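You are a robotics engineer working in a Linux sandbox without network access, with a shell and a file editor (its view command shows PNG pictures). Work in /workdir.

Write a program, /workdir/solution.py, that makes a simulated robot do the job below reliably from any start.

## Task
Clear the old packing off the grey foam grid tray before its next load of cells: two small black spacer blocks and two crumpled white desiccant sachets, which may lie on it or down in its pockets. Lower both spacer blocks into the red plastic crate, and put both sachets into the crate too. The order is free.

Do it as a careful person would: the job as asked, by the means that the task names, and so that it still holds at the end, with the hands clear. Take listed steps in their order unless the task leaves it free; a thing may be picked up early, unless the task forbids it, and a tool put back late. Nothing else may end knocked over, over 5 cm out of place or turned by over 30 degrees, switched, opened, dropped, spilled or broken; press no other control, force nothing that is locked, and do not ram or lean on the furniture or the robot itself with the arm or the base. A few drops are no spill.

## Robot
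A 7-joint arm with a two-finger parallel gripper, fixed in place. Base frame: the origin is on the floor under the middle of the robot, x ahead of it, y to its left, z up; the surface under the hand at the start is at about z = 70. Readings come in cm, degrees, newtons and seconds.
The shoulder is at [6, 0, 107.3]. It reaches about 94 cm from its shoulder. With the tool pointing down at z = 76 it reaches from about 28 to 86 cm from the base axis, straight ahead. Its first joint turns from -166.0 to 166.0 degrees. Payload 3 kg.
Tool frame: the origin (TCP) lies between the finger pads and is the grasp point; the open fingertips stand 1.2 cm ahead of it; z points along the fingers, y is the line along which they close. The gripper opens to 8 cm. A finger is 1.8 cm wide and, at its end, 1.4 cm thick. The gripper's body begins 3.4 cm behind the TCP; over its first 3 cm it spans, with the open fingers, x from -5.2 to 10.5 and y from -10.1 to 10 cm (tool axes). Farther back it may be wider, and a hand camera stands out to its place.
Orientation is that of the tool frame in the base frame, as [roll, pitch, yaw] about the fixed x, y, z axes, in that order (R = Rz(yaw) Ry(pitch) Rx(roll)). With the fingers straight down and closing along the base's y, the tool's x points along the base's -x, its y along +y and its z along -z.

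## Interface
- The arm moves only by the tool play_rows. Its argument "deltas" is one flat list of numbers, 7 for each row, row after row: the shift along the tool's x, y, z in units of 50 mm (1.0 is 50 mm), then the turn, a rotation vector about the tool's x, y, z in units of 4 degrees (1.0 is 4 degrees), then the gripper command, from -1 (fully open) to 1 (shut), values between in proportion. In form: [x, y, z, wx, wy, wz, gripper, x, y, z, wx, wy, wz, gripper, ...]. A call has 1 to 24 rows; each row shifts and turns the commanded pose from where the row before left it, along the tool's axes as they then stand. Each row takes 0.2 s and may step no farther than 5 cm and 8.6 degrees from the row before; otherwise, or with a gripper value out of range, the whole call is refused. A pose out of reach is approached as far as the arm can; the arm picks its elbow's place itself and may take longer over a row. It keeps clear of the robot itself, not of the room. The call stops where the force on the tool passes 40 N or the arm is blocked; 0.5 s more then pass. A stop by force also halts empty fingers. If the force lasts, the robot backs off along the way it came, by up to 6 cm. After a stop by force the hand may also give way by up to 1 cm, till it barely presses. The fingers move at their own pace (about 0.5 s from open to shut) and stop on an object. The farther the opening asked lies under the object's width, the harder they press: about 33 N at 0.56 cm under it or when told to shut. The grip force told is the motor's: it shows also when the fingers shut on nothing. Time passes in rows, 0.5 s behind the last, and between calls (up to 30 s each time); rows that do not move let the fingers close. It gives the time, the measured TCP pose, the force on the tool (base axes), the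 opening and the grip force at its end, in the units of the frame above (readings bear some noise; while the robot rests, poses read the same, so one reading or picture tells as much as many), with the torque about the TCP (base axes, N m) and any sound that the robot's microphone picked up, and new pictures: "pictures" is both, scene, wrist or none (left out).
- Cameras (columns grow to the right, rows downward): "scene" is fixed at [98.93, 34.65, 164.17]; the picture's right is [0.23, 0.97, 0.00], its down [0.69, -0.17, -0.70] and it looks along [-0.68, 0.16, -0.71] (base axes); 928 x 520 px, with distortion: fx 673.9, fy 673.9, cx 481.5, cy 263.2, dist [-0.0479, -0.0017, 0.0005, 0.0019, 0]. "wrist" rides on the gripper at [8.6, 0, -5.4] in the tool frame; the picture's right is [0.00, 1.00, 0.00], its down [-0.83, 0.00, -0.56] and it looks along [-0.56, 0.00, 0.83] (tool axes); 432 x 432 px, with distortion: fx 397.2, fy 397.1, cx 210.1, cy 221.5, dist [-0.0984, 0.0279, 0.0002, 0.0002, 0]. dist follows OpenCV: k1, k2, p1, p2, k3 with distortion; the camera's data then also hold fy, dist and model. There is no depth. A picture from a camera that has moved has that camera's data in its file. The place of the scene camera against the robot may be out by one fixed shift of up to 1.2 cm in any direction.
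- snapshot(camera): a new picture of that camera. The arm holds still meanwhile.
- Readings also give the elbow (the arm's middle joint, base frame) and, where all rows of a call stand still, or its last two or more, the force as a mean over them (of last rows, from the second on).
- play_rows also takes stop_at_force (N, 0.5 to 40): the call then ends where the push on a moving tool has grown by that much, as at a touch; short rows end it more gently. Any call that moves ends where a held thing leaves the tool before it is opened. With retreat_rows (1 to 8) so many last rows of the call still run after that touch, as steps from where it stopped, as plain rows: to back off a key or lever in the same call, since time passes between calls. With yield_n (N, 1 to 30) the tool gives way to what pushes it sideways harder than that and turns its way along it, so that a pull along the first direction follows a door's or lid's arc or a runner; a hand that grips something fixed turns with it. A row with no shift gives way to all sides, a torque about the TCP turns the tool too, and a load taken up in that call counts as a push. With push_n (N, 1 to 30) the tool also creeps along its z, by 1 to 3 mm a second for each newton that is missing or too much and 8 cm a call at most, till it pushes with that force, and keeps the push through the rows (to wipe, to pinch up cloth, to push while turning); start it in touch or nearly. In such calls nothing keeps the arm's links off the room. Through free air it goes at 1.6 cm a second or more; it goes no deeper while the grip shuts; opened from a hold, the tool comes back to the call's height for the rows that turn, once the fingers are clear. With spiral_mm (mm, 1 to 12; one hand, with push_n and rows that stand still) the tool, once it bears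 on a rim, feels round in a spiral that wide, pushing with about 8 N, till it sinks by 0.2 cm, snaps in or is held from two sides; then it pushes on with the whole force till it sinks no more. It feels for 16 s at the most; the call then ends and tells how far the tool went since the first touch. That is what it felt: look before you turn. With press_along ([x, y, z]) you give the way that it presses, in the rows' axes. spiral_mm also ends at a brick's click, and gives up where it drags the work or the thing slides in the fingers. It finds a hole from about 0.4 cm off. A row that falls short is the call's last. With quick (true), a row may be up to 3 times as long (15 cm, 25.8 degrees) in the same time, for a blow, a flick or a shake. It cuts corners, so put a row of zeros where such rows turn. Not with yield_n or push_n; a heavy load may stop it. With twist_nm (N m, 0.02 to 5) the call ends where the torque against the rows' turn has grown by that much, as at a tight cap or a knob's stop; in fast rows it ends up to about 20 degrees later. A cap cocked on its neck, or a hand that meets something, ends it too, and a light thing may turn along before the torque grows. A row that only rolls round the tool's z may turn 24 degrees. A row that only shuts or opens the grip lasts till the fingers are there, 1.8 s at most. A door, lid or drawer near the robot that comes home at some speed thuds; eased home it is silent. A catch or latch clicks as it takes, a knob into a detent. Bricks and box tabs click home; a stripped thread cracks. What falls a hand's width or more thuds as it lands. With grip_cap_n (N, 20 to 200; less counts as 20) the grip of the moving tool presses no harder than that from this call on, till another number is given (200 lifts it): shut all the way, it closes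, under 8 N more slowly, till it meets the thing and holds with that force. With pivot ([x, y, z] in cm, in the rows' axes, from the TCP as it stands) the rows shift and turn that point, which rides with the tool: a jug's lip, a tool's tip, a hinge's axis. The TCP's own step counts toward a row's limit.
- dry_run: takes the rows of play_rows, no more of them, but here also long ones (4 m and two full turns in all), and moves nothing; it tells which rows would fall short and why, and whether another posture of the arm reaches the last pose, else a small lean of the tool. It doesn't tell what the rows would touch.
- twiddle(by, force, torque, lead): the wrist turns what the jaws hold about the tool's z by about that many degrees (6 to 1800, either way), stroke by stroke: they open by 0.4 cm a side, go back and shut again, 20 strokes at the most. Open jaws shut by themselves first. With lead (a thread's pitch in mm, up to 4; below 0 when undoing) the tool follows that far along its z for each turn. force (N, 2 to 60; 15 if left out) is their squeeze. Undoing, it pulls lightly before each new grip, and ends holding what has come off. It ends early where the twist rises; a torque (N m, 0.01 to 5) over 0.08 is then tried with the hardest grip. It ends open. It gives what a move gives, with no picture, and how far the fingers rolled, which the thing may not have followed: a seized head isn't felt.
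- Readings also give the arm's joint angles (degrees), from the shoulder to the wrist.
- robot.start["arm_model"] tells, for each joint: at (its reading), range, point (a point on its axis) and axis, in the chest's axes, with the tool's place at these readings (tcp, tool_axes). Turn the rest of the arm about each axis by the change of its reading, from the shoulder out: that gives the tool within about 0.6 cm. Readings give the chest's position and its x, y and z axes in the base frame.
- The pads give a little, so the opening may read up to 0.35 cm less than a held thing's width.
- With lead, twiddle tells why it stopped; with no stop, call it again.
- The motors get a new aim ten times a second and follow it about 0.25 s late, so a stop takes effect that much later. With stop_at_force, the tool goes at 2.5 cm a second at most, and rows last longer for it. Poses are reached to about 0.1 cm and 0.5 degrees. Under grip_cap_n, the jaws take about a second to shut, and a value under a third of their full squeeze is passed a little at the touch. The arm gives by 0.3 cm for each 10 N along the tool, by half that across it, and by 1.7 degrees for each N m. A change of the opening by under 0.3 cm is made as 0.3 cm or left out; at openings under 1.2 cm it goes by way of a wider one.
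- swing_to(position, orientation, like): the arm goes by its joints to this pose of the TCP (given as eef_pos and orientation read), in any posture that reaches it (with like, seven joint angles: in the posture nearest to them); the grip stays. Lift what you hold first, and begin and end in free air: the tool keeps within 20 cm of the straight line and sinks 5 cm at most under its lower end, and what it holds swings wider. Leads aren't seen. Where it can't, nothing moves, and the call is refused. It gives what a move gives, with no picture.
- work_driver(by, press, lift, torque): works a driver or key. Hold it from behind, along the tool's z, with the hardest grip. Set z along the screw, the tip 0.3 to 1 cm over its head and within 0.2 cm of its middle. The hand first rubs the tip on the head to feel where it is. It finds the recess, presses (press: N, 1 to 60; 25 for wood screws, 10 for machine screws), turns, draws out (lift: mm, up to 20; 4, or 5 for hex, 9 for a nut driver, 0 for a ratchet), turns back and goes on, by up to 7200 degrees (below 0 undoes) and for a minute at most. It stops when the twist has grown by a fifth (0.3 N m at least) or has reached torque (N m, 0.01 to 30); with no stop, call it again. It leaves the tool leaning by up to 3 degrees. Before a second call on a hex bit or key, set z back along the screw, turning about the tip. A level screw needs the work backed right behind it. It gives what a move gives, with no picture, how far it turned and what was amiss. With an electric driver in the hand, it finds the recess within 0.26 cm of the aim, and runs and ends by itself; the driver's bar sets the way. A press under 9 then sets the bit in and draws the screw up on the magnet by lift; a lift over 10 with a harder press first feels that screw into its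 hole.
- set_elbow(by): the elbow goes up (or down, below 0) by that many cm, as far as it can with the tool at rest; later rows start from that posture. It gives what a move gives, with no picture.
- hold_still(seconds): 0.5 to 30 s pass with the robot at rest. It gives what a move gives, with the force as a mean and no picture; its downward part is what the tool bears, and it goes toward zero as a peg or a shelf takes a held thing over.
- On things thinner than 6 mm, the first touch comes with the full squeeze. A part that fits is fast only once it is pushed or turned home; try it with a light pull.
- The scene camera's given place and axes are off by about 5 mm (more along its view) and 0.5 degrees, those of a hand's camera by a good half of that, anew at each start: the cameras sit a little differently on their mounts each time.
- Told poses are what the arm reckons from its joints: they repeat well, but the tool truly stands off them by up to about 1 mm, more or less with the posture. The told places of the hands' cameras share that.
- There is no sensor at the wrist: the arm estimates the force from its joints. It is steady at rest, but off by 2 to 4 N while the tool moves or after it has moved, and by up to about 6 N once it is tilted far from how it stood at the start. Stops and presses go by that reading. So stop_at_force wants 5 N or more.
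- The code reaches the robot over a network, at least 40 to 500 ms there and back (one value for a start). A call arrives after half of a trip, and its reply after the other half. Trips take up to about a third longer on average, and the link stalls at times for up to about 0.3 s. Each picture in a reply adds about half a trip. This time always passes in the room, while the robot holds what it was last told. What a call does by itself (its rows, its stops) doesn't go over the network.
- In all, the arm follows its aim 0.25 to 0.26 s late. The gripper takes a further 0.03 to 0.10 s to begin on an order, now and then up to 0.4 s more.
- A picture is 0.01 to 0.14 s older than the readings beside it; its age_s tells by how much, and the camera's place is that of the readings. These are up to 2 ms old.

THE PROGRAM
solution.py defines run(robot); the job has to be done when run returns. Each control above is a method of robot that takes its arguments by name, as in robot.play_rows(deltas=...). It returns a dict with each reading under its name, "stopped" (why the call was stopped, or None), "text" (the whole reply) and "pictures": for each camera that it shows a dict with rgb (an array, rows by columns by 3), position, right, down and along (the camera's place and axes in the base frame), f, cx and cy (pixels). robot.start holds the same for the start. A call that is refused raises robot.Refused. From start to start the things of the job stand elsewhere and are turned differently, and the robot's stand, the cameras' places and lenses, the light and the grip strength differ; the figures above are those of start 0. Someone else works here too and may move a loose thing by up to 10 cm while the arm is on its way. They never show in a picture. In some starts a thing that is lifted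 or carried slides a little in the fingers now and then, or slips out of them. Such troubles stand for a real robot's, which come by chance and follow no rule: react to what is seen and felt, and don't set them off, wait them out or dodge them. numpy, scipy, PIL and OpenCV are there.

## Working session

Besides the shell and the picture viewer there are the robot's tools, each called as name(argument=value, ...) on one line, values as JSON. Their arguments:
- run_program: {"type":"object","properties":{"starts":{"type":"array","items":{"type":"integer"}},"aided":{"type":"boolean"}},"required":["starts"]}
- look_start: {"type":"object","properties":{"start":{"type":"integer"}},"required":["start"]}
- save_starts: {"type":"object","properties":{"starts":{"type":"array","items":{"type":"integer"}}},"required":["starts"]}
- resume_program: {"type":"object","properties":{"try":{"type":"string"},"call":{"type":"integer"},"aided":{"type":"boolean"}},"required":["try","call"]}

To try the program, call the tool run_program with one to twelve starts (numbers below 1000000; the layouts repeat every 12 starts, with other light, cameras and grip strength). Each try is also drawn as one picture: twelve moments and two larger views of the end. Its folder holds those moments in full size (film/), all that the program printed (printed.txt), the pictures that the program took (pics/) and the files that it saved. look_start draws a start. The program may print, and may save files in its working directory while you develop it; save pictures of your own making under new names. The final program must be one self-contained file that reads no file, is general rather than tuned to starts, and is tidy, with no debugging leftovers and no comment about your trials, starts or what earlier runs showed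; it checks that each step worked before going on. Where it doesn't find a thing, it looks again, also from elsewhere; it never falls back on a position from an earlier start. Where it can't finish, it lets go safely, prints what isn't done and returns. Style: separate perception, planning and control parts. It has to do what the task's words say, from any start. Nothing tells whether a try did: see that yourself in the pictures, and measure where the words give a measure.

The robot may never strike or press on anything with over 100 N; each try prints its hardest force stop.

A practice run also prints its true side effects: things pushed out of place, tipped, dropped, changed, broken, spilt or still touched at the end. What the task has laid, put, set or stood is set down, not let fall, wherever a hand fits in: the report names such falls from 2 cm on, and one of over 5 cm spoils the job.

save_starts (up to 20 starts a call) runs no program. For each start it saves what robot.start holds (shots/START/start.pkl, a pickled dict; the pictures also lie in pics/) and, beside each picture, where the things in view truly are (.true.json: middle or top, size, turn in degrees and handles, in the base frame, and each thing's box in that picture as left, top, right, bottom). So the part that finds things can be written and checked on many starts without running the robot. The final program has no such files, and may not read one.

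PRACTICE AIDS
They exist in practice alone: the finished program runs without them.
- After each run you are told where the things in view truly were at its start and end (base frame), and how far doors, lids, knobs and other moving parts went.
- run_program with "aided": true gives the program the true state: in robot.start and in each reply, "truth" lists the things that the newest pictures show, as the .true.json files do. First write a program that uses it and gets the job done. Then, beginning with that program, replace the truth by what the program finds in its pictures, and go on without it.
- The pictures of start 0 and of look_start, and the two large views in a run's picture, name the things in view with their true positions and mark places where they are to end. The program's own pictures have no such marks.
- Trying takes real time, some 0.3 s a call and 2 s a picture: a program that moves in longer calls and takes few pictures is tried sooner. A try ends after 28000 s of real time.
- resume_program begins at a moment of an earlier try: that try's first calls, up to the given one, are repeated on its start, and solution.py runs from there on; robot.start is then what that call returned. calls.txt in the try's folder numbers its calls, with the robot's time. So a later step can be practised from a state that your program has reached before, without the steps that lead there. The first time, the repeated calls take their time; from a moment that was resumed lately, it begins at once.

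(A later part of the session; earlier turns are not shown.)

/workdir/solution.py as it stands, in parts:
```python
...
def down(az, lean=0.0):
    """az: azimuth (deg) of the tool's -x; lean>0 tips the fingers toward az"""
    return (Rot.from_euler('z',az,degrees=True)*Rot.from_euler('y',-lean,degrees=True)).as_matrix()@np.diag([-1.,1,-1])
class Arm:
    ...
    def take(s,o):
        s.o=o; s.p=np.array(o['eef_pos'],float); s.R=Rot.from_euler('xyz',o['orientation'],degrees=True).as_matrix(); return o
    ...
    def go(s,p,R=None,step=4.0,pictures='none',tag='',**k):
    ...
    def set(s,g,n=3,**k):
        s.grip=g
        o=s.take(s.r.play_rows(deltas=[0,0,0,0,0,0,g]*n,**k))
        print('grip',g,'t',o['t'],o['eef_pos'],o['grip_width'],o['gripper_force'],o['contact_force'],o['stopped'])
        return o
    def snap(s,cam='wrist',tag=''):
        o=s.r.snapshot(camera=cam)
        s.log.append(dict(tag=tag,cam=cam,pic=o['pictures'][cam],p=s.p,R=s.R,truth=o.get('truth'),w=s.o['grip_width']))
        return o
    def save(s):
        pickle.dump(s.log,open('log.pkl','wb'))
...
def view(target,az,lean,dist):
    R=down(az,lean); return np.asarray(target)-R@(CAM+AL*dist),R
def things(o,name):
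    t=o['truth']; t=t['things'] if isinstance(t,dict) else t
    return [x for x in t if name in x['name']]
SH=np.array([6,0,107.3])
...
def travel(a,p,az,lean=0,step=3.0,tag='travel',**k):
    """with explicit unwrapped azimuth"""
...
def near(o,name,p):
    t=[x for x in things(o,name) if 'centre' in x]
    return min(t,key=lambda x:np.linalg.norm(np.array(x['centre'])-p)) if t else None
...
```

```bash
cd /workdir; d=$(ls -d runs/007*); echo $d; grep -E '^(===|LIFT|DOWN|grip|\{)' $d/printed.txt | sed "s/ q \[[^]]*\]//; s/'name': //; s/'size': \[[^]]*\], //g" | cut -c1-150
```

```text
runs/007_start10
===== cross8
{'desiccant sachet', 'centre': [45.8, 21.5, 77.9], 'yaw': 55.0, 'tilt': 51, 'foot_top_z': [72.3, 83.6]}
grip -1.0 t 79.5 [44.33, 21.26, 99.99] 8.01 0.1 [1.0, 0.7, 0.6] None
DOWN t 84.9 go [44.95 20.65 81.45] err [0.   0.04 0.11] 0.1 F [0.8, -0.5, 0.0] w 8.01 0.1 None
{'desiccant sachet', 'centre': [45.8, 21.5, 77.9], 'yaw': 55.0, 'tilt': 51, 'foot_top_z': [72.3, 83.6]}
grip -0.5 t 86.3 [44.95, 20.68, 81.54] 6.01 0.1 [0.8, -0.5, -0.1] None
grip -0.125 t 87.3 [44.96, 20.68, 81.54] 4.51 0.1 [0.8, -0.5, -0.1] None
grip 0.25 t 88.3 [44.92, 20.63, 81.54] 3.04 0.9 [-0.7, -1.4, -0.5] None
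grip 0.5 t 89.5 [44.92, 20.64, 81.58] 2.13 1.8 [-0.9, -1.2, 1.0] None
grip 0.75 t 90.9 [44.99, 20.68, 81.81] 1.34 11.9 [-1.8, -1.1, 5.0] None
grip 1.0 t 92.1 [45.02, 20.79, 81.82] 1.01 23.6 [-1.3, -2.3, 6.7] None
{'desiccant sachet', 'centre': [46.0, 21.8, 77.9], 'yaw': 66.0, 'tilt': 68, 'foot_top_z': [72.2, 83.6]}
LIFT t 93.2 go [45.02 20.79 90.82] err [-0.09 -0.05 -5.99] 0.67 F [1.2, -0.6, -1.5] w 0.0 0.2 stopped in row 3: the held thing left the tool; the comm
{'desiccant sachet', 'centre': [45.0, 21.2, 77.8], 'yaw': 50.0, 'tilt': 50, 'foot_top_z': [72.1, 83.5]}
grip -1 t 95.2 [44.93, 20.74, 84.79] 8.01 0.0 [1.4, -0.4, -1.5] None
===== cross4.6
{'desiccant sachet', 'centre': [45.1, 21.3, 77.9], 'yaw': 49.0, 'tilt': 51, 'foot_top_z': [72.3, 83.6]}
grip -0.1499999999999999 t 98.6 [44.26, 21.2, 100.05] 4.6 0.0 [2.3, 0.4, -2.6] None
DOWN t 104.3 go [44.7 20.9 79.2] err [ 0.   -0.05  2.33] 0.1 F [1.3, -0.9, 1.7] w 4.6 0.1 stopped in row 17: the force on the tool changed by as much 
{'desiccant sachet', 'centre': [45.1, 21.3, 77.9], 'yaw': 49.0, 'tilt': 51, 'foot_top_z': [72.2, 83.5]}
grip -0.125 t 105.4 [44.7, 20.85, 81.52] 4.6 0.3 [1.2, -0.9, 1.2] None
grip 0.25 t 106.6 [44.69, 20.8, 81.54] 3.04 0.6 [-0.6, -2.6, 0.9] None
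grip 0.5 t 107.8 [44.65, 20.74, 81.66] 2.11 2.0 [-1.8, -2.3, 1.5] None
grip 0.75 t 109.9 [44.7, 20.72, 81.76] 1.32 9.0 [-4.7, -2.7, 5.4] None
grip 1.0 t 115.7 [44.65, 20.79, 81.85] 0.77 24.5 [-4.1, -3.4, 5.9] None
{'desiccant sachet', 'centre': [45.8, 22.1, 77.8], 'yaw': 54.0, 'tilt': 66, 'foot_top_z': [72.6, 83.1]}
LIFT t 117.6 go [44.65 20.79 90.85] err [ 0.1   0.01 -0.32] 0.45 F [0.8, 0.4, -2.2] w 0.0 16.3 None
{'desiccant sachet', 'centre': [45.8, 21.6, 77.9], 'yaw': 55.0, 'tilt': 51, 'foot_top_z': [72.3, 83.6]}
grip -1 t 119.6 [44.74, 20.8, 90.55] 7.99 0.0 [1.3, 0.5, -2.0] None
===== long8
{'desiccant sachet', 'centre': [45.8, 21.6, 77.9], 'yaw': 55.0, 'tilt': 51, 'foot_top_z': [72.3, 83.6]}
grip -1.0 t 122.4 [44.29, 21.27, 100.0] 7.99 0.0 [0.5, 1.0, -2.5] None
DOWN t 129.8 go [45.8 21.6 77. ] err [0.01 0.06 4.08] 0.2 F [-0.6, 0.5, 0.9] w 8.01 0.3 stopped in row 18: the force on the tool changed by as much as
{'desiccant sachet', 'centre': [45.7, 21.5, 77.9], 'yaw': 52.0, 'tilt': 56, 'foot_top_z': [72.1, 83.7]}
grip -0.5 t 131.2 [45.83, 21.66, 81.12] 6.01 0.0 [0.3, 1.2, 0.6] None
grip -0.125 t 132.2 [45.88, 21.58, 81.15] 4.51 0.4 [0.1, -0.4, 1.1] None
grip 0.25 t 133.6 [45.88, 21.57, 81.18] 3.04 0.4 [1.6, -1.6, 1.7] None
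grip 0.5 t 134.8 [45.89, 21.55, 81.17] 2.07 0.9 [0.7, -2.2, 2.7] None
grip 0.75 t 136.0 [45.92, 21.61, 81.14] 0.95 0.5 [3.1, -0.5, 1.8] None
grip 1.0 t 137.2 [45.95, 21.61, 81.24] 0.0 19.0 [2.0, -0.5, 1.8] None
{'desiccant sachet', 'centre': [44.8, 22.1, 77.7], 'yaw': 54.0, 'tilt': 52, 'foot_top_z': [72.1, 83.3]}
LIFT t 139.2 go [45.95 21.61 90.24] err [-0.01  0.03 -0.12] 0.0 F [0.6, -0.4, -1.7] w 0.0 18.6 None
{'desiccant sachet', 'centre': [44.8, 22.1, 77.9], 'yaw': 54.0, 'tilt': 51, 'foot_top_z': [72.3, 83.6]}
grip -1 t 141.2 [45.94, 21.65, 90.14] 7.96 0.1 [0.6, -0.4, -1.7] None
===== cross3
{'desiccant sachet', 'centre': [44.8, 22.1, 77.9], 'yaw': 54.0, 'tilt': 51, 'foot_top_z': [72.3, 83.6]}
grip 0.25 t 145.9 [44.37, 21.19, 100.0] 3.04 0.1 [0.0, 0.1, -3.3] None
DOWN t 151.4 go [44.15 21.45 77.9 ] err [-0.04 -0.    3.84] 0.0 F [1.7, 0.2, 2.3] w 3.04 0.1 stopped in row 16: the force on the tool changed by as mu
{'desiccant sachet', 'centre': [44.8, 22.1, 77.9], 'yaw': 54.0, 'tilt': 51, 'foot_top_z': [72.3, 83.5]}
grip 0.5 t 152.8 [44.11, 21.45, 81.76] 2.05 0.0 [1.4, 0.3, 1.3] None
grip 0.75 t 154.0 [44.11, 21.45, 81.76] 1.03 0.0 [1.3, 0.1, 1.0] None
grip 1.0 t 155.2 [44.11, 21.45, 81.75] 0.0 16.6 [1.3, 0.1, 1.0] None
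{'desiccant sachet', 'centre': [44.8, 22.1, 77.9], 'yaw': 54.0, 'tilt': 51, 'foot_top_z': [72.3, 83.6]}
LIFT t 157.2 go [44.11 21.45 90.75] err [0.04 0.01 0.02] 0.0 F [0.5, -1.7, -1.0] w 0.0 16.7 None
{'desiccant sachet', 'centre': [44.8, 22.1, 77.9], 'yaw': 54.0, 'tilt': 51, 'foot_top_z': [72.3, 83.6]}
grip -1 t 159.2 [44.15, 21.47, 90.75] 8.01 0.1 [0.4, -1.8, -1.0] None
===== diag
{'desiccant sachet', 'centre': [44.8, 22.1, 77.9], 'yaw': 54.0, 'tilt': 51, 'foot_top_z': [72.3, 83.6]}
grip -1.0 t 162.0 [44.35, 21.22, 99.95] 8.01 0.0 [2.0, -0.6, -0.7] None
DOWN t 169.0 go [44.8 22.1 78. ] err [0.14 0.07 2.91] 0.73 F [-0.8, 0.2, 2.7] w 7.99 0.1 stopped in row 20: the force on the tool changed by as much a
{'desiccant sachet', 'centre': [44.6, 22.3, 77.9], 'yaw': 63.0, 'tilt': 58, 'foot_top_z': [71.8, 84.1]}
grip -0.5 t 170.3 [44.8, 22.2, 80.94] 6.01 0.4 [-0.1, 0.6, 0.7] None
grip -0.125 t 171.6 [44.79, 22.16, 80.93] 4.51 0.1 [-0.3, 1.4, 1.8] None
grip 0.25 t 172.8 [44.77, 22.12, 81.1] 3.01 0.1 [-2.6, -1.1, 7.7] None
grip 0.5 t 174.0 [44.83, 22.15, 81.02] 2.0 0.1 [-4.2, -2.1, 11.8] None
grip 0.75 t 175.2 [44.81, 22.15, 81.08] 1.01 0.4 [-0.5, -0.1, 2.5] None
grip 1.0 t 176.2 [44.74, 22.09, 80.91] 0.0 18.5 [-1.3, -0.8, 3.5] None
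{'desiccant sachet', 'centre': [44.7, 22.2, 77.5], 'yaw': 55.0, 'tilt': 51, 'foot_top_z': [71.9, 83.2]}
LIFT t 178.4 go [44.74 22.09 89.91] err [ 0.02  0.01 -0.05] 0.25 F [1.5, 0.9, -4.1] w 0.0 18.1 None
{'desiccant sachet', 'centre': [44.7, 22.3, 77.9], 'yaw': 55.0, 'tilt': 51, 'foot_top_z': [72.3, 83.6]}
grip -1 t 180.4 [44.74, 22.14, 89.87] 7.96 0.1 [1.5, 1.0, -4.1] None
```

```bash
cd /workdir; cat dev/lib2.txt > solution.py; cat >> solution.py <<'E'
def g(w): return 1-w/4
def short(t): return None if t is None else (t['centre'],t['yaw'],t['tilt'])
def run(robot):
    import io,contextlib
    ev=[]
    with open('full.txt','w') as f, contextlib.redirect_stdout(f):
        try: job(robot,ev)
        except Exception as e: ev.append(repr(e))
    open('ev.txt','w').write('\n'.join(ev)+'\n')
def job(robot,ev):
    a=Arm(robot); a.az=0; a.lean=0
    S=things(robot.start,'sachet'); B=things(robot.start,'block'); C=[x for x in things(robot.start,'crate') if 'top' in x][0]
    yaw=B[0]['yaw']
    c=np.array(C['top']); u=np.array([np.cos(np.radians(yaw)),np.sin(np.radians(yaw)),0]); v=np.array([-u[1],u[0],0])
    S.sort(key=lambda x:np.dot(x['centre'],v)); B.sort(key=lambda x:np.dot(x['centre'],v))
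    o0=np.array(B[0]['centre'])*[1,1,0]
    def uv(p): p=np.array(p)-o0; return [round(float(p@u),1),round(float(p@v),1),round(float(p[2]),1)]
    def sh(t): return None if t is None else (uv(t['centre']),(t['yaw']-yaw+90)%180-90,t['tilt'])
    far=np.dot(c-SH,v)>10
    slots=[(-6.5,-6.3,0),(-6.5,1.5+(0 if far else 5),0),(-1,5,14),(1,-6,14)]
    for k,t in enumerate(B+S):
      s=np.array(t['centre']); blk='block' in t['name']; name='block' if blk else 'sachet'
      for attempt in range(4):
        print('=====',name,s)
        az=yaw if blk else yaw+90
        a.set(-1,1)
        travel(a,[*a.p[:2],max(a.p[2],104)],a.az,a.lean)
        p,R=view(s,az,-10,30); p[2]=max(p[2],104)
        travel(a,p,az,-10); o=a.snap(tag=f'{name}{k}far')
        t=near(o,name,s)
        if t is None: ev.append(f'{name}{k} not seen'); break
        if np.linalg.norm(t['centre']-s)>0.6: ev.append(f'{name}{k} MOVED(far) {uv(s)} -> {sh(t)}')
        s=np.array(t['centre'])
        if t['tilt']>20 or uv(s)[0]>9: ev.append(f'{name}{k} give up {sh(t)}'); break
        for _ in range(4):
            d=(t['yaw']-yaw+90)%180-90
            travel(a,[s[0],s[1],82 if blk else 90],az+d); o=a.snap(tag=f'{name}{k}near')
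            t=near(o,name,s)
            if np.linalg.norm(t['centre']-s)>0.5:
                ev.append(f'{name}{k} MOVED(near) {uv(s)} -> {sh(t)}'); s=np.array(t['centre']); continue
            off=(uv(s)[1]+10.42)%20.85-10.42
            if blk and s[2]<78 and abs(off)>2.2:
                a.set(1); a.go([s[0],s[1],79]); a.go([s[0],s[1],77.8],step=0.15,stop_at_force=6)
                a.go(a.p-v*off,step=0.4,push_n=10,tag='DRAG'); a.go(a.p+[0,0,4]); a.set(-1)
                t=near(a.snap(),name,s); ev.append(f'  dragged {uv(s)} -> {sh(t)}'); s=np.array(t['centre']); continue
            break
        zg=max(t['foot_top_z'][0]+2.35,0) if blk else t['foot_top_z'][0]+5.0
        o=a.go([s[0],s[1],zg],down(az+d),step=0.5,stop_at_force=8,tag='down')
        if a.p[2]>zg+0.5: ev.append(f'{name}{k} blocked at {a.p[2]}'); continue
        a.grip=1
        o=a.take(robot.play_rows(deltas=[x for i in range(12) for x in (0,0,0,0,0,0,min(1,-1+(i+1)/5))] if not blk else [0,0,0,0,0,0,1]*4))
        if o['stopped']: ev.append(f'{name}{k} shut: {o["stopped"][:60]}'); a.set(1,4)
        w0=a.o['grip_width']; z0=a.p[2]-s[2]
        du,dv,lean=slots[k]; q=c+u*du+v*dv; zt=101.5 if blk else 105
        o=a.go([s[0],s[1],zt],step=3,tag='lift'); phase='lift'
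        if not o['stopped']:
            o=travel(a,[q[0],q[1],zt],yaw+180,-lean); phase='carry'
        if not o['stopped'] and o['grip_width']>0.5:
            oo=a.snap(tag=f'{name}{k}over'); t=near(oo,name,a.p)
            ev.append(f'{name}{k} w {w0}->{o["grip_width"]} F {o["gripper_force"]} hang {z0:.2f}->{a.p[2]-t["centre"][2]:.2f} tilt {t["tilt"]}')
            cc=[x for x in things(oo,'crate') if 'top' in x]
            if cc and np.linalg.norm(np.array(cc[0]['top'])-c)>0.5:
                ev.append(f'CRATE MOVED {uv(c)} {uv(cc[0]["top"])}'); c=np.array(cc[0]['top']); q=c+u*du+v*dv
                travel(a,[q[0],q[1],zt],yaw+180,-lean)
            zr=81.3+(2.35 if blk else 5.5)
            o=a.go([q[0],q[1],zr+4],step=3,tag='lower'); phase='lower'
        if o['stopped'] or o['grip_width']<0.5:
            pl=uv(a.p); tt=o['t']; a.set(-1); oo=a.snap('scene',tag='lost'); t=near(oo,name,np.array([a.p[0],a.p[1],78]))
            if t is None or np.linalg.norm(np.array(t['centre'][:2])-a.p[:2])>15: t=near(a.snap(),name,np.array([a.p[0],a.p[1],78]))
            ev.append(f'{name}{k} LOST in {phase} w0 {w0} at {pl} {(o["stopped"] or "")[:50]} -> {sh(t)}')
            if t is None: break
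            s=np.array(t['centre'])
            if uv(s)[0]>16: break
            continue
        o=a.go([q[0],q[1],zr],step=0.4,stop_at_force=6,tag='set')
        if o['stopped'] and 'as much' not in o['stopped']: ev.append(f'{name}{k} set: {o["stopped"][:60]}')
        a.set(-1,3)
        o=a.go([q[0],q[1],100],step=3,tag='out')
        travel(a,np.array([q[0],q[1],104])-u*8,a.az,0)
        break
    a.save()
E
```

```text
(no output)
```

run_program(starts=[0,1,2,3,4,5,7,8,9,10,11,12], aided=true)

```text
start 0: the program ran to its end; ended at 123 s after 68 calls; force stops 1, the hardest at 40 N; side effects: sachet was dropped, not set down; desiccant sachet was let fall 5 cm into its place; picture: runs/008_start0/film.png
truly, at the start (base frame, cm): spacer block middle [19.0, 60.7, 75.7], turned 45.0 degrees; reject crate top [47.4, 75.0, 81.3], turned 135.0 degrees; spacer block middle [48.5, 31.2, 75.7], turned 45.0 degrees; desiccant sachet middle [32.7, 37.9, 82.2], turned 45.0 degrees; desiccant sachet middle [4.3, 65.9, 82.9], turned 45.0 degrees
truly, at the end (base frame, cm): spacer block middle [41.5, 71.1, 82.6], turned -142.0 degrees; reject crate top [47.3, 75.0, 81.3], turned 135.0 degrees; spacer block middle [47.2, 66.1, 82.6], turned -135.0 degrees; desiccant sachet middle [38.2, 82.3, 84.4], turned 10.0 degrees; desiccant sachet middle [53.3, 71.5, 86.3], turned 123.0 degrees; reject crate middle [47.3, 75.0, 88.6], turned 135.0 degrees; foam grid tray middle [49.8, 91.6, 75.0], turned 45.0 degrees

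start 1: the program ran to its end; ended at 272 s after 201 calls; force stops 19, the hardest at 40 N; side effects: sachet was dropped, not set down; desiccant sachet was let fall 10 cm into its place; picture: runs/008_start1/film.png
truly, at the start (base frame, cm): spacer block middle [26.8, 33.8, 75.7], turned 45.0 degrees; reject crate top [55.2, 48.1, 81.3], turned 135.0 degrees; spacer block middle [56.3, 4.3, 75.7], turned 45.0 degrees; desiccant sachet middle [40.4, 11.0, 82.2], turned 45.0 degrees; desiccant sachet middle [12.1, 39.0, 82.9], turned 45.0 degrees
truly, at the end (base frame, cm): spacer block middle [30.4, 33.1, 75.7], turned 45.0 degrees; reject crate top [54.9, 48.3, 81.3], turned 135.0 degrees; spacer block middle [54.8, 38.1, 82.6], turned -141.0 degrees; desiccant sachet middle [50.0, 54.2, 84.8], turned 130.0 degrees; desiccant sachet middle [62.1, 44.2, 85.0], turned 131.0 degrees; reject crate middle [54.9, 48.3, 88.6], turned 135.0 degrees; foam grid tray middle [57.6, 64.8, 75.0], turned 45.0 degrees

start 2: the program ran to its end; ended at 139 s after 79 calls; force stops 0; side effects: none; picture: runs/008_start2/film.png
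truly, at the start (base frame, cm): spacer block middle [27.3, 45.4, 75.7], turned 45.0 degrees; reject crate top [55.6, 59.6, 81.3], turned 135.0 degrees; spacer block middle [56.7, 15.9, 75.7], turned 45.0 degrees; desiccant sachet middle [40.9, 22.5, 82.2], turned 45.0 degrees; desiccant sachet middle [12.6, 50.5, 82.9], turned 45.0 degrees
truly, at the end (base frame, cm): spacer block middle [46.2, 59.2, 82.6], turned -137.0 degrees; spacer block middle [55.4, 50.5, 82.6], turned -135.0 degrees; desiccant sachet middle [51.3, 63.4, 85.6], turned 131.0 degrees; desiccant sachet middle [61.5, 56.1, 86.3], turned 129.0 degrees; reject crate middle [55.6, 59.7, 88.6], turned 135.0 degrees; foam grid tray middle [58.1, 76.3, 75.0], turned 45.0 degrees

start 3: the program ran to its end; ended at 156 s after 94 calls; force stops 3, the hardest at 40 N; side effects: none; picture: runs/008_start3/film.png
truly, at the start (base frame, cm): spacer block middle [21.3, 56.6, 75.7], turned 45.0 degrees; reject crate top [49.7, 70.8, 81.3], turned 135.0 degrees; spacer block middle [50.7, 27.1, 75.7], turned 45.0 degrees; desiccant sachet middle [34.9, 33.8, 82.2], turned 45.0 degrees; desiccant sachet middle [6.6, 61.8, 82.9], turned 45.0 degrees
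truly, at the end (base frame, cm): spacer block middle [43.9, 66.9, 82.6], turned -124.0 degrees; spacer block middle [49.4, 61.8, 82.6], turned -135.0 degrees; desiccant sachet middle [46.3, 72.8, 84.8], turned 131.0 degrees; desiccant sachet middle [55.6, 67.6, 86.3], turned 134.0 degrees; reject crate middle [49.6, 70.9, 88.6], turned 135.0 degrees; foam grid tray middle [52.1, 87.5, 75.0], turned 45.0 degrees

start 4: the program ran to its end; ended at 160 s after 87 calls; force stops 2, the hardest at 40 N; side effects: none; picture: runs/008_start4/film.png
truly, at the start (base frame, cm): spacer block middle [22.5, 50.1, 75.7], turned 45.0 degrees; reject crate top [50.9, 64.3, 81.3], turned 135.0 degrees; spacer block middle [52.0, 20.6, 75.7], turned 45.0 degrees; desiccant sachet middle [36.2, 27.3, 82.2], turned 45.0 degrees; desiccant sachet middle [7.9, 55.3, 82.9], turned 45.0 degrees
truly, at the end (base frame, cm): spacer block middle [44.9, 60.5, 82.6], turned -134.0 degrees; spacer block middle [50.8, 55.2, 82.6], turned -135.0 degrees; desiccant sachet middle [47.1, 67.6, 85.6], turned 132.0 degrees; desiccant sachet middle [57.4, 60.3, 86.3], turned 136.0 degrees; reject crate middle [50.9, 64.4, 88.6], turned 135.0 degrees; foam grid tray middle [53.4, 81.0, 75.0], turned 45.0 degrees

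start 5: the program ran to its end; ended at 129 s after 67 calls; force stops 0; side effects: none; picture: runs/008_start5/film.png
truly, at the start (base frame, cm): spacer block middle [20.6, 41.8, 75.7], turned 45.0 degrees; reject crate top [49.0, 56.1, 81.3], turned 135.0 degrees; spacer block middle [50.1, 12.3, 75.7], turned 45.0 degrees; desiccant sachet middle [34.3, 19.0, 82.2], turned 45.0 degrees; desiccant sachet middle [6.0, 47.0, 82.9], turned 45.0 degrees; reject crate middle [49.0, 56.1, 88.6], turned 135.0 degrees
truly, at the end (base frame, cm): spacer block middle [39.2, 55.8, 82.6], turned -139.0 degrees; reject crate top [49.0, 56.1, 81.3], turned 135.0 degrees; spacer block middle [48.8, 47.0, 82.6], turned -135.0 degrees; desiccant sachet middle [44.3, 60.0, 85.6], turned 130.0 degrees; desiccant sachet middle [54.8, 52.5, 86.3], turned 130.0 degrees; reject crate middle [49.0, 56.1, 88.6], turned 135.0 degrees; foam grid tray middle [51.5, 72.7, 75.0], turned 45.0 degrees

start 7: the program ran to its end; ended at 127 s after 67 calls; force stops 0; side effects: none; picture: runs/008_start7/film.png
truly, at the start (base frame, cm): spacer block middle [36.7, 43.7, 75.7], turned 45.0 degrees; reject crate top [65.1, 58.0, 81.3], turned 135.0 degrees; spacer block middle [66.2, 14.3, 75.7], turned 45.0 degrees; desiccant sachet middle [50.3, 20.9, 82.2], turned 45.0 degrees; desiccant sachet middle [22.0, 48.9, 82.9], turned 45.0 degrees
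truly, at the end (base frame, cm): spacer block middle [55.2, 57.5, 82.6], turned -139.0 degrees; reject crate top [65.0, 58.0, 81.3], turned 135.0 degrees; spacer block middle [64.9, 49.0, 82.6], turned -135.0 degrees; desiccant sachet middle [61.8, 60.0, 84.8], turned 134.0 degrees; desiccant sachet middle [70.9, 54.8, 86.3], turned 122.0 degrees; reject crate middle [65.0, 58.0, 88.6], turned 135.0 degrees; foam grid tray middle [67.5, 74.6, 75.0], turned 45.0 degrees

start 8: the program ran to its end; ended at 155 s after 78 calls; force stops 0; side effects: none; picture: runs/008_start8/film.png
truly, at the start (base frame, cm): spacer block middle [22.5, 36.7, 75.7], turned 45.0 degrees; reject crate top [50.9, 50.9, 81.3], turned 135.0 degrees; spacer block middle [52.0, 7.2, 75.7], turned 45.0 degrees; desiccant sachet middle [36.2, 13.8, 82.2], turned 45.0 degrees; desiccant sachet middle [7.9, 41.8, 82.9], turned 45.0 degrees
truly, at the end (base frame, cm): spacer block middle [41.7, 50.9, 82.6], turned -135.0 degrees; reject crate top [50.9, 51.0, 81.3], turned 135.0 degrees; spacer block middle [50.7, 41.9, 82.6], turned -135.0 degrees; desiccant sachet middle [47.2, 54.7, 85.6], turned 137.0 degrees; desiccant sachet middle [56.8, 47.3, 86.3], turned 128.0 degrees; reject crate middle [50.9, 51.0, 88.6], turned 135.0 degrees; foam grid tray middle [53.4, 67.6, 75.0], turned 45.0 degrees

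start 9: the program ran to its end; ended at 131 s after 67 calls; force stops 1, the hardest at 40 N; side effects: none; picture: runs/008_start9/film.png
truly, at the start (base frame, cm): spacer block middle [24.2, 55.5, 75.7], turned 45.0 degrees; reject crate top [52.5, 69.8, 81.3], turned 135.0 degrees; spacer block middle [53.6, 26.1, 75.7], turned 45.0 degrees; desiccant sachet middle [37.8, 32.7, 82.2], turned 45.0 degrees; desiccant sachet middle [9.5, 60.7, 82.9], turned 45.0 degrees
truly, at the end (base frame, cm): spacer block middle [46.9, 66.3, 82.6], turned -135.0 degrees; reject crate top [52.5, 69.9, 81.3], turned 135.0 degrees; spacer block middle [52.5, 60.6, 82.6], turned -135.0 degrees; desiccant sachet middle [50.5, 71.6, 84.8], turned 124.0 degrees; desiccant sachet middle [58.8, 66.4, 86.3], turned 136.0 degrees; reject crate middle [52.5, 69.9, 88.6], turned 135.0 degrees; foam grid tray middle [55.0, 86.4, 75.0], turned 45.0 degrees

start 10: the program ran to its end; ended at 176 s after 110 calls; force stops 4, the hardest at 40 N; side effects: none; picture: runs/008_start10/film.png
truly, at the start (base frame, cm): spacer block middle [29.6, 36.0, 75.7], turned 45.0 degrees; reject crate top [58.0, 50.2, 81.3], turned 135.0 degrees; spacer block middle [59.1, 6.5, 75.7], turned 45.0 degrees; desiccant sachet middle [43.3, 13.1, 82.2], turned 45.0 degrees; desiccant sachet middle [14.9, 41.1, 82.9], turned 45.0 degrees
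truly, at the end (base frame, cm): spacer block middle [48.0, 49.5, 82.6], turned -142.0 degrees; reject crate top [57.9, 50.3, 81.3], turned 135.0 degrees; spacer block middle [57.8, 41.4, 82.6], turned -135.0 degrees; desiccant sachet middle [54.6, 52.0, 84.8], turned 133.0 degrees; desiccant sachet middle [63.7, 46.7, 86.3], turned 129.0 degrees; reject crate middle [57.9, 50.3, 88.6], turned 135.0 degrees; foam grid tray middle [60.4, 66.9, 75.0], turned 45.0 degrees

start 11: the program ran to its end; ended at 265 s after 166 calls; force stops 14, the hardest at 40 N; side effects: spacer was dropped, not set down; spacer block was let fall 9 cm into its place; picture: runs/008_start11/film.png
truly, at the start (base frame, cm): spacer block middle [40.6, 10.0, 75.7], turned 0.0 degrees; reject crate top [70.7, 0.0, 81.3], turned 90.0 degrees; spacer block middle [40.6, -31.7, 75.7], turned 0.0 degrees; desiccant sachet middle [34.1, -15.8, 82.2], turned 0.0 degrees; desiccant sachet middle [33.8, 24.0, 82.9], turned 0.0 degrees; reject crate middle [70.7, 0.0, 88.6], turned 90.0 degrees
truly, at the end (base frame, cm): spacer block middle [40.6, 6.6, 75.7], turned -44.0 degrees; reject crate top [70.7, 0.2, 81.3], turned 90.0 degrees; spacer block middle [64.2, -6.1, 82.6], turned -180.0 degrees; desiccant sachet middle [70.4, 3.6, 84.8], turned 86.0 degrees; desiccant sachet middle [73.0, -6.2, 86.3], turned 82.0 degrees; reject crate middle [70.7, 0.2, 88.6], turned 90.0 degrees; foam grid tray middle [84.2, 10.1, 75.0], turned 0.0 degrees

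start 12: the program ran to its end; ended at 208 s after 160 calls; force stops 8, the hardest at 40 N; side effects: sachet was dropped, not set down; desiccant sachet was let fall 5 cm into its place; picture: runs/008_start12/film.png
truly, at the start (base frame, cm): spacer block middle [19.0, 60.7, 75.7], turned 45.0 degrees; reject crate top [47.4, 75.0, 81.3], turned 135.0 degrees; spacer block middle [48.5, 31.2, 75.7], turned 45.0 degrees; desiccant sachet middle [32.7, 37.9, 82.2], turned 45.0 degrees; desiccant sachet middle [4.3, 65.9, 82.9], turned 45.0 degrees
truly, at the end (base frame, cm): spacer block middle [41.8, 71.4, 82.6], turned -141.0 degrees; reject crate top [47.3, 75.1, 81.3], turned 135.0 degrees; spacer block middle [47.3, 65.9, 82.6], turned -134.0 degrees; desiccant sachet middle [47.1, 73.7, 84.9], turned -13.0 degrees; desiccant sachet middle [4.3, 65.9, 82.9], turned 45.0 degrees; reject crate middle [47.3, 75.1, 88.6], turned 135.0 degrees; foam grid tray middle [49.8, 91.6, 75.0], turned 45.0 degrees; battery cell middle [-1.7, 99.1, 84.7], turned 45.0 degrees
```

```bash
cd /workdir; cp solution.py dev/aided2.py; for d in $(ls -d runs/008* | sort -V); do echo "## $d"; cat $d/ev.txt; done
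```

```text
## runs/008_start0
block0 w 6.96->6.94 F 32.5 hang 0.99->1.64 tilt 0
block1 w 6.96->6.96 F 32.6 hang 0.95->0.95 tilt 0
block1 set: stopped in row 10: the force on the tool passed its limit at
sachet2 w 3.7->3.58 F 30.9 hang 1.17->1.64 tilt 24
sachet3 w 4.01->4.01 F 29.3 hang 0.36->0.27 tilt 14
## runs/008_start1
block0 LOST in carry w0 6.95 at [23.7, 25.4, 101.5] stopped in row 13: the held thing left the tool; t -> ([22.9, 24.6, 82.6], -6.0, 0)
block1 MOVED(near) [-0.0, 41.7, 75.7] -> ([1.6, 37.3, 75.7], 1.0, 0)
  dragged [1.6, 37.3, 75.7] -> ([1.6, 37.3, 75.7], 1.0, 0)
  dragged [1.6, 37.3, 75.7] -> ([1.6, 37.4, 75.7], 1.0, 0)
  dragged [1.6, 37.4, 75.7] -> ([1.6, 37.5, 75.7], 1.0, 0)
block1 blocked at 81.17
  dragged [1.6, 37.5, 75.7] -> ([1.6, 37.5, 75.7], 1.0, 0)
  dragged [1.6, 37.5, 75.7] -> ([1.7, 37.6, 75.7], 1.0, 0)
  dragged [1.7, 37.6, 75.7] -> ([1.8, 37.8, 75.7], 1.0, 0)
  dragged [1.8, 37.8, 75.7] -> ([1.8, 37.9, 75.7], 1.0, 0)
block1 blocked at 81.08
  dragged [1.8, 37.9, 75.7] -> ([1.8, 38.0, 75.7], 1.0, 0)
  dragged [1.8, 38.0, 75.7] -> ([2.0, 38.2, 75.7], 0.0, 0)
  dragged [2.0, 38.2, 75.7] -> ([2.1, 38.4, 75.7], 0.0, 0)
  dragged [2.1, 38.4, 75.7] -> ([2.1, 38.5, 75.7], 0.0, 0)
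block1 blocked at 78.65
  dragged [2.1, 38.5, 75.7] -> ([2.1, 38.5, 75.7], 0.0, 0)
  dragged [2.1, 38.5, 75.7] -> ([2.1, 38.5, 75.7], 0.0, 0)
  dragged [2.1, 38.5, 75.7] -> ([2.1, 38.5, 75.7], 0.0, 0)
  dragged [2.1, 38.5, 75.7] -> ([2.1, 38.7, 75.7], 0.0, 0)
block1 blocked at 78.15
sachet2 w 4.0->3.35 F 30.8 hang 0.98->1.51 tilt 26
sachet2 LOST in lower w0 4.0 at [29.2, 36.7, 91.6] stopped in row 5: the held thing left the tool; th -> ([30.9, 39.7, 84.8], 85.0, 51)
sachet3 w 4.1->3.96 F 30.6 hang 0.11->0.21 tilt 17
## runs/008_start2
block0 w 6.95->6.95 F 41.2 hang 1.03->1.23 tilt 0
block1 LOST in lift w0 6.95 at [0.1, 41.5, 90.1] stopped in row 5: the held thing left the tool; th -> ([-0.4, 41.2, 75.7], -2.0, 0)
block1 w 6.95->6.94 F 39.9 hang 1.00->1.40 tilt 1
sachet2 shut: stopped in row 2: the held thing left the tool; the commande
sachet2 w 3.47->3.43 F 35.3 hang 1.25->1.56 tilt 23
sachet3 w 4.01->3.98 F 35.8 hang 0.14->0.20 tilt 17
## runs/008_start3
block0 MOVED(near) [0.0, 0.0, 75.7] -> ([-1.2, 4.0, 75.7], 2.0, 0)
  dragged [-1.2, 4.0, 75.7] -> ([-1.1, 4.2, 75.7], 2.0, 0)
  dragged [-1.1, 4.2, 75.7] -> ([-0.7, 2.7, 75.7], 3.0, 0)
  dragged [-0.7, 2.7, 75.7] -> ([-0.6, 2.4, 75.7], 3.0, 0)
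block0 w 6.97->6.97 F 34.2 hang 1.09->1.07 tilt 0
block1 w 6.97->6.97 F 33.6 hang 1.05->1.00 tilt 1
sachet2 w 3.71->3.47 F 30.1 hang 1.13->1.65 tilt 26
sachet3 w 4.11->4.11 F 30.4 hang 0.12->0.17 tilt 16
## runs/008_start4
block0 MOVED(near) [0.0, 0.0, 75.7] -> ([0.3, -4.7, 75.7], 0.0, 0)
  dragged [0.3, -4.7, 75.7] -> ([0.4, -4.5, 75.7], 0.0, 0)
  dragged [0.4, -4.5, 75.7] -> ([0.7, -2.0, 75.7], 0.0, 0)
block0 w 6.96->6.96 F 24.0 hang 1.06->1.04 tilt 0
block1 w 6.96->6.96 F 23.6 hang 1.05->1.03 tilt 0
sachet2 w 4.7->4.68 F 19.9 hang 0.58->0.49 tilt 14
sachet3 w 4.42->4.42 F 19.8 hang 0.10->0.25 tilt 17
## runs/008_start5
block0 w 6.97->6.97 F 32.1 hang 1.06->1.06 tilt 0
block1 w 6.97->6.97 F 32.1 hang 0.95->0.89 tilt 0
sachet2 w 3.86->3.54 F 29.1 hang 1.04->1.51 tilt 25
sachet3 w 4.19->4.19 F 28.4 hang 0.19->0.22 tilt 17
## runs/008_start7
block0 w 6.96->6.96 F 32.2 hang 1.08->1.05 tilt 0
block1 w 6.96->6.96 F 32.0 hang 0.99->0.97 tilt 1
sachet2 w 3.85->3.51 F 29.6 hang 1.31->1.61 tilt 26
sachet3 w 4.07->3.85 F 28.7 hang 0.09->0.53 tilt 15
## runs/008_start8
block0 MOVED(near) [0.0, 0.0, 75.7] -> ([0.1, -3.1, 75.7], 0.0, 0)
  dragged [0.1, -3.1, 75.7] -> ([0.4, -0.9, 75.7], 0.0, 0)
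block0 w 6.96->6.96 F 23.4 hang 0.99->1.02 tilt 0
block1 w 6.96->6.96 F 23.3 hang 0.98->0.96 tilt 0
sachet2 w 3.48->2.58 F 18.5 hang 1.45->2.14 tilt 10
sachet3 w 4.41->4.35 F 20.3 hang 0.00->0.15 tilt 17
## runs/008_start9
block0 w 6.96->6.96 F 29.8 hang 1.03->1.03 tilt 0
block1 w 6.96->6.96 F 29.6 hang 0.94->0.87 tilt 1
block1 set: stopped in row 9: the force on the tool passed its limit at 
sachet2 w 3.95->3.92 F 24.3 hang 0.92->1.13 tilt 19
sachet3 w 4.26->4.25 F 25.3 hang 0.09->0.12 tilt 16
## runs/008_start10
block0 w 6.97->6.97 F 23.7 hang 1.00->0.94 tilt 0
block1 MOVED(near) [-0.0, 41.7, 75.7] -> ([0.1, 36.7, 75.7], -3.0, 0)
  dragged [0.1, 36.7, 75.7] -> ([0.1, 36.8, 75.7], -3.0, 0)
  dragged [0.1, 36.8, 75.7] -> ([0.2, 36.8, 75.7], -3.0, 0)
  dragged [0.2, 36.8, 75.7] -> ([0.5, 38.3, 75.7], -3.0, 0)
block1 blocked at 78.58
  dragged [0.5, 38.3, 75.7] -> ([0.7, 39.9, 75.7], -3.0, 0)
block1 w 6.97->6.97 F 24.1 hang 1.13->1.02 tilt 0
sachet2 w 4.14->3.76 F 21.0 hang 0.95->1.50 tilt 30
sachet3 w 4.29->4.29 F 20.8 hang 0.06->0.14 tilt 16
## runs/008_start11
block0 LOST in lift w0 6.97 at [0.0, 0.1, 95.6] stopped in row 7: the held thing left the tool; th -> ([0.4, 0.2, 75.7], 4.0, 0)
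block0 w 6.97->6.97 F 34.1 hang 0.99->1.14 tilt 0
block1 LOST in lift w0 6.97 at [0.0, 41.7, 93.4] stopped in row 7: the held thing left the tool; th -> ([-0.5, 41.3, 75.7], -2.0, 0)
block1 LOST in carry w0 6.97 at [2.5, 40.9, 101.4] stopped in row 4: the held thing left the tool; th -> ([0.1, 38.2, 75.7], -44.0, 0)
  dragged [0.1, 38.2, 75.7] -> ([0.1, 38.2, 75.7], -44.0, 0)
  dragged [0.1, 38.2, 75.7] -> ([0.0, 38.2, 75.7], -44.0, 0)
  dragged [0.0, 38.2, 75.7] -> ([0.1, 38.2, 75.7], -44.0, 0)
  dragged [0.1, 38.2, 75.7] -> ([0.0, 38.1, 75.7], -44.0, 0)
block1 blocked at 81.33
  dragged [0.0, 38.1, 75.7] -> ([0.1, 38.3, 75.7], -44.0, 0)
  dragged [0.1, 38.3, 75.7] -> ([0.1, 38.4, 75.7], -44.0, 0)
  dragged [0.1, 38.4, 75.7] -> ([0.0, 38.3, 75.7], -44.0, 0)
  dragged [0.0, 38.3, 75.7] -> ([0.0, 38.3, 75.7], -44.0, 0)
block1 blocked at 81.35
sachet2 w 3.62->3.38 F 27.9 hang 1.15->1.45 tilt 26
sachet3 w 4.09->3.91 F 29.3 hang 0.27->0.32 tilt 16
## runs/008_start12
block0 w 6.94->6.94 F 33.7 hang 0.96->0.94 tilt 0
block1 MOVED(near) [-0.0, 41.7, 75.7] -> ([1.8, 38.1, 75.7], 0.0, 0)
  dragged [1.8, 38.1, 75.7] -> ([1.8, 38.2, 75.7], 0.0, 0)
  dragged [1.8, 38.2, 75.7] -> ([2.0, 38.7, 75.7], 0.0, 0)
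  dragged [2.0, 38.7, 75.7] -> ([2.1, 39.0, 75.7], 0.0, 0)
block1 blocked at 77.63
  dragged [2.1, 39.0, 75.7] -> ([2.1, 39.4, 75.7], 0.0, 0)
  dragged [2.1, 39.4, 75.7] -> ([2.1, 39.5, 75.7], 0.0, 0)
  dragged [2.1, 39.5, 75.7] -> ([2.1, 39.4, 75.7], 0.0, 0)
  dragged [2.1, 39.4, 75.7] -> ([2.1, 39.5, 75.7], 0.0, 0)
block1 w 6.94->6.94 F 34.2 hang 1.03->0.93 tilt 0
sachet2 shut: stopped in row 3: the force on the tool passed its limit at 
sachet2 w 3.62->3.26 F 31.7 hang 1.32->1.44 tilt 25
sachet3 blocked at 103.38
sachet3 blocked at 103.05
sachet3 blocked at 102.92
sachet3 blocked at 102.1
```

```bash
cd /workdir; for s in 1 12 4; do echo "## $s"; grep -B1 -E '^DRAG' runs/008_start$s/full.txt | grep -v '^--' | sed "s/ q \[[^]]*\]//" | cut -c1-170 | head -8; done; grep -E 'stopped' runs/008_start12/full.txt | tail -3 | cut -c1-300; grep -E '^(lower|set|out|grip -1)' runs/008_start0/full.txt | cut -c1-220 | tail -9
```

```text
## 1
 t 41.4 go [31.  31.8 77.8] err [0.   0.01 0.5 ] 0.0 F [-0.5, 1.0, 2.1] w 0.0 24.5 stopped in row 7: the force on the tool changed by as much as was asked; the commanded 
DRAG t 42.7 go [27.89 34.92 78.3 ] err [ 2.99 -3.02  0.01] 0.14 F [-0.6, 0.4, 0.8] w 0.0 0.1 stopped in row 2: the force on the tool passed its limit at 40 N (the reading
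 t 51.8 go [31.  31.8 77.8] err [ 0.   -0.06  0.45] 0.0 F [-1.6, 0.6, 2.6] w 0.0 25.1 stopped in row 9: the force on the tool changed by as much as was asked; the command
DRAG t 52.9 go [27.89 34.85 78.25] err [ 3.01 -2.91  0.03] 0.0 F [0.2, 0.2, 1.4] w 0.0 0.0 stopped in row 2: the force on the tool passed its limit at 40 N (the readings 
 t 61.5 go [31.  31.9 77.8] err [0.01 0.01 0.52] 0.0 F [0.4, 0.4, 0.5] w 0.0 0.0 stopped in row 7: the force on the tool passed its limit at 40 N (the readings are from a
DRAG t 62.7 go [27.97 34.95 78.32] err [ 2.72 -2.71 -0.01] 0.1 F [-2.3, -0.8, 6.1] w 0.0 0.0 stopped in row 3: the force on the tool passed its limit at 40 N (the reading
 t 79.3 go [30.9 31.9 77.8] err [-0.09  0.02  0.49] 0.1 F [-1.1, 0.2, 2.6] w 0.0 25.3 stopped in row 9: the force on the tool changed by as much as was asked; the command
DRAG t 80.6 go [27.84 34.89 78.29] err [ 2.72 -2.63 -0.02] 0.14 F [-1.1, 0.5, 3.1] w 0.0 0.3 stopped in row 3: the force on the tool passed its limit at 40 N (the reading
## 12
 t 48.2 go [22.8 59.4 77.8] err [-0.01 -0.07  0.45] 0.0 F [-0.8, -0.1, 3.2] w 0.0 25.3 stopped in row 8: the force on the tool changed by as much as was asked; the comman
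DRAG t 49.2 go [20.24 61.88 78.25] err [ 2.43 -2.43  0.02] 0.1 F [-1.7, 0.4, 0.0] w 0.0 0.1 stopped in row 2: the force on the tool passed its limit at 40 N (the readings
 t 57.6 go [22.8 59.5 77.8] err [-0.05 -0.09  0.47] 0.1 F [-1.8, 0.5, 2.4] w 0.0 16.9 stopped in row 8: the force on the tool changed by as much as was asked; the command
DRAG t 59.2 go [20.28 61.88 78.27] err [ 1.68 -1.56 -0.04] 0.0 F [0.9, 1.4, 2.7] w 0.0 0.1 stopped in row 5: the force on the tool passed its limit at 40 N (the readings 
 t 67.7 go [22.5 60.  77.8] err [-0.03  0.02  0.47] 0.0 F [-0.4, 0.2, 0.7] w 0.0 26.5 stopped in row 9: the force on the tool changed by as much as was asked; the command
DRAG t 69.1 go [20.35 62.14 78.27] err [ 1.48 -1.42 -0.03] 0.17 F [0.4, 0.8, 2.1] w 0.0 0.0 stopped in row 5: the force on the tool passed its limit at 40 N (the readings
 t 86.8 go [22.4 60.2 77.8] err [ 0.02 -0.02  0.44] 0.1 F [1.5, 0.6, 3.7] w 0.0 26.4 stopped in row 8: the force on the tool changed by as much as was asked; the commande
DRAG t 88.3 go [20.51 62.09 78.24] err [ 1.11 -1.07 -0.01] 0.1 F [1.2, 1.2, 1.9] w 0.0 0.1 stopped in row 5: the force on the tool passed its limit at 40 N (the readings 
## 4
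 t 16.2 go [55.5 17.5 77.8] err [0.03 0.03 0.49] 0.1 F [1.1, 1.8, 2.8] w 0.0 19.1 stopped in row 7: the force on the tool changed by as much as was asked; the commanded p
DRAG t 17.7 go [52.21 20.85 78.29] err [ 2.89 -2.93 -0.04] 0.14 F [-0.1, 1.0, 1.1] w 0.0 0.0 stopped in row 4: the force on the tool passed its limit at 40 N (the reading
 t 27.4 go [55.4 17.7 77.8] err [0.01 0.02 0.44] 0.1 F [1.7, 1.2, -0.3] w 0.0 18.2 stopped in row 8: the force on the tool changed by as much as was asked; the commanded 
DRAG t 30.6 go [52.23 20.9  78.24] err [ 0.36 -0.33 -0.01] 0.17 F [2.1, 2.3, 2.1] w 0.0 0.2 stopped in row 12: the force on the tool passed its limit at 40 N (the reading
 t 116.3 go [22.1 60.5 77.8] err [0.   0.04 0.44] 0.1 F [0.2, 2.3, 4.8] w 0.0 24.7 q [74.7, 38.7, 0.4, 108.7, -0.6, 32.7, 30.4] stopped in row 8: the force on the tool changed by as much as was asked; the commanded pose now lies on the row's line, as far along as the tool got
DRAG t 117.4 go [20.47 62.17 78.24] err [ 1.47 -1.57  0.02] 0.14 F [-0.4, 2.3, 3.2] w 0.0 0.2 q [74.8, 38.7, 0.4, 108.6, -0.6, 32.8, 30.7] stopped in row 3: the force on the tool passed its limit at 40 N (the readings are from after the stop); the commanded pose is now the measured one
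set t 137.8 go [41.74 71.46 83.65] err [-0.03 -0.07  1.53] 0.14 F [1.1, 0.7, 0.0] w 6.94 34.0 q [54.8, 67.7, 19.2, 45.1, -18.9, 69.2, -149.7] stopped in row 9: the force on the tool changed by as much as was asked; the commanded pose now lies on the row's line, as far along as the tool got
lower t 82.6 go [43.16 77.83 90.8 ] err [-0.6  -2.12  8.51] 0.1 F [-0.5, 0.3, -2.4] w 3.56 31.0 q [59.4, 69.1, 23.9, 25.0, -28.9, 76.3, -147.4] None
set t 87.8 go [43.16 77.83 86.8 ] err [-0.57 -1.24  5.53] 0.42 F [2.2, -1.4, 0.6] w 3.55 30.9 q [66.9, 71.0, -4.4, 30.1, -1.6, 66.6, -151.2] None
grip -1 t 89.4 [42.59, 76.58, 92.33] 8.0 0.0 [2.7, -1.5, 0.9] None
out t 90.4 go [ 43.16  77.83 100.  ] err [-0.56 -1.29 -6.8 ] 0.1 F [0.7, -0.3, -0.6] w 8.0 0.1 q [66.7, 73.1, -4.2, 24.9, -1.6, 69.7, -151.4] None
grip -1 t 93.2 [37.46, 72.07, 103.95] 8.0 0.1 [1.9, -0.3, -3.0] None
lower t 115.4 go [52.35 71.46 90.8 ] err [-0.07 -0.05 -0.01] 0.1 F [-0.2, -1.4, -1.4] w 4.01 29.2 q [57.9, 72.0, -0.6, 30.5, -3.3, 64.6, -160.4] None
set t 118.2 go [52.35 71.46 86.8 ] err [-0.07  0.02  0.68] 0.1 F [2.0, 0.6, -1.8] w 4.01 29.4 q [58.6, 76.9, -3.0, 26.4, -0.8, 63.8, -160.8] stopped in row 10: the force on the tool changed by as much as was asked; the c
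grip -1 t 119.7 [52.27, 71.45, 87.5] 8.0 0.0 [2.3, 1.1, -1.3] None
out t 121.1 go [ 52.35  71.46 100.  ] err [-0.1  -0.1  -7.48] 0.51 F [1.1, 1.3, -2.5] w 8.0 0.2 q [58.7, 71.4, -3.1, 29.2, -0.6, 66.6, -161.5] None
```

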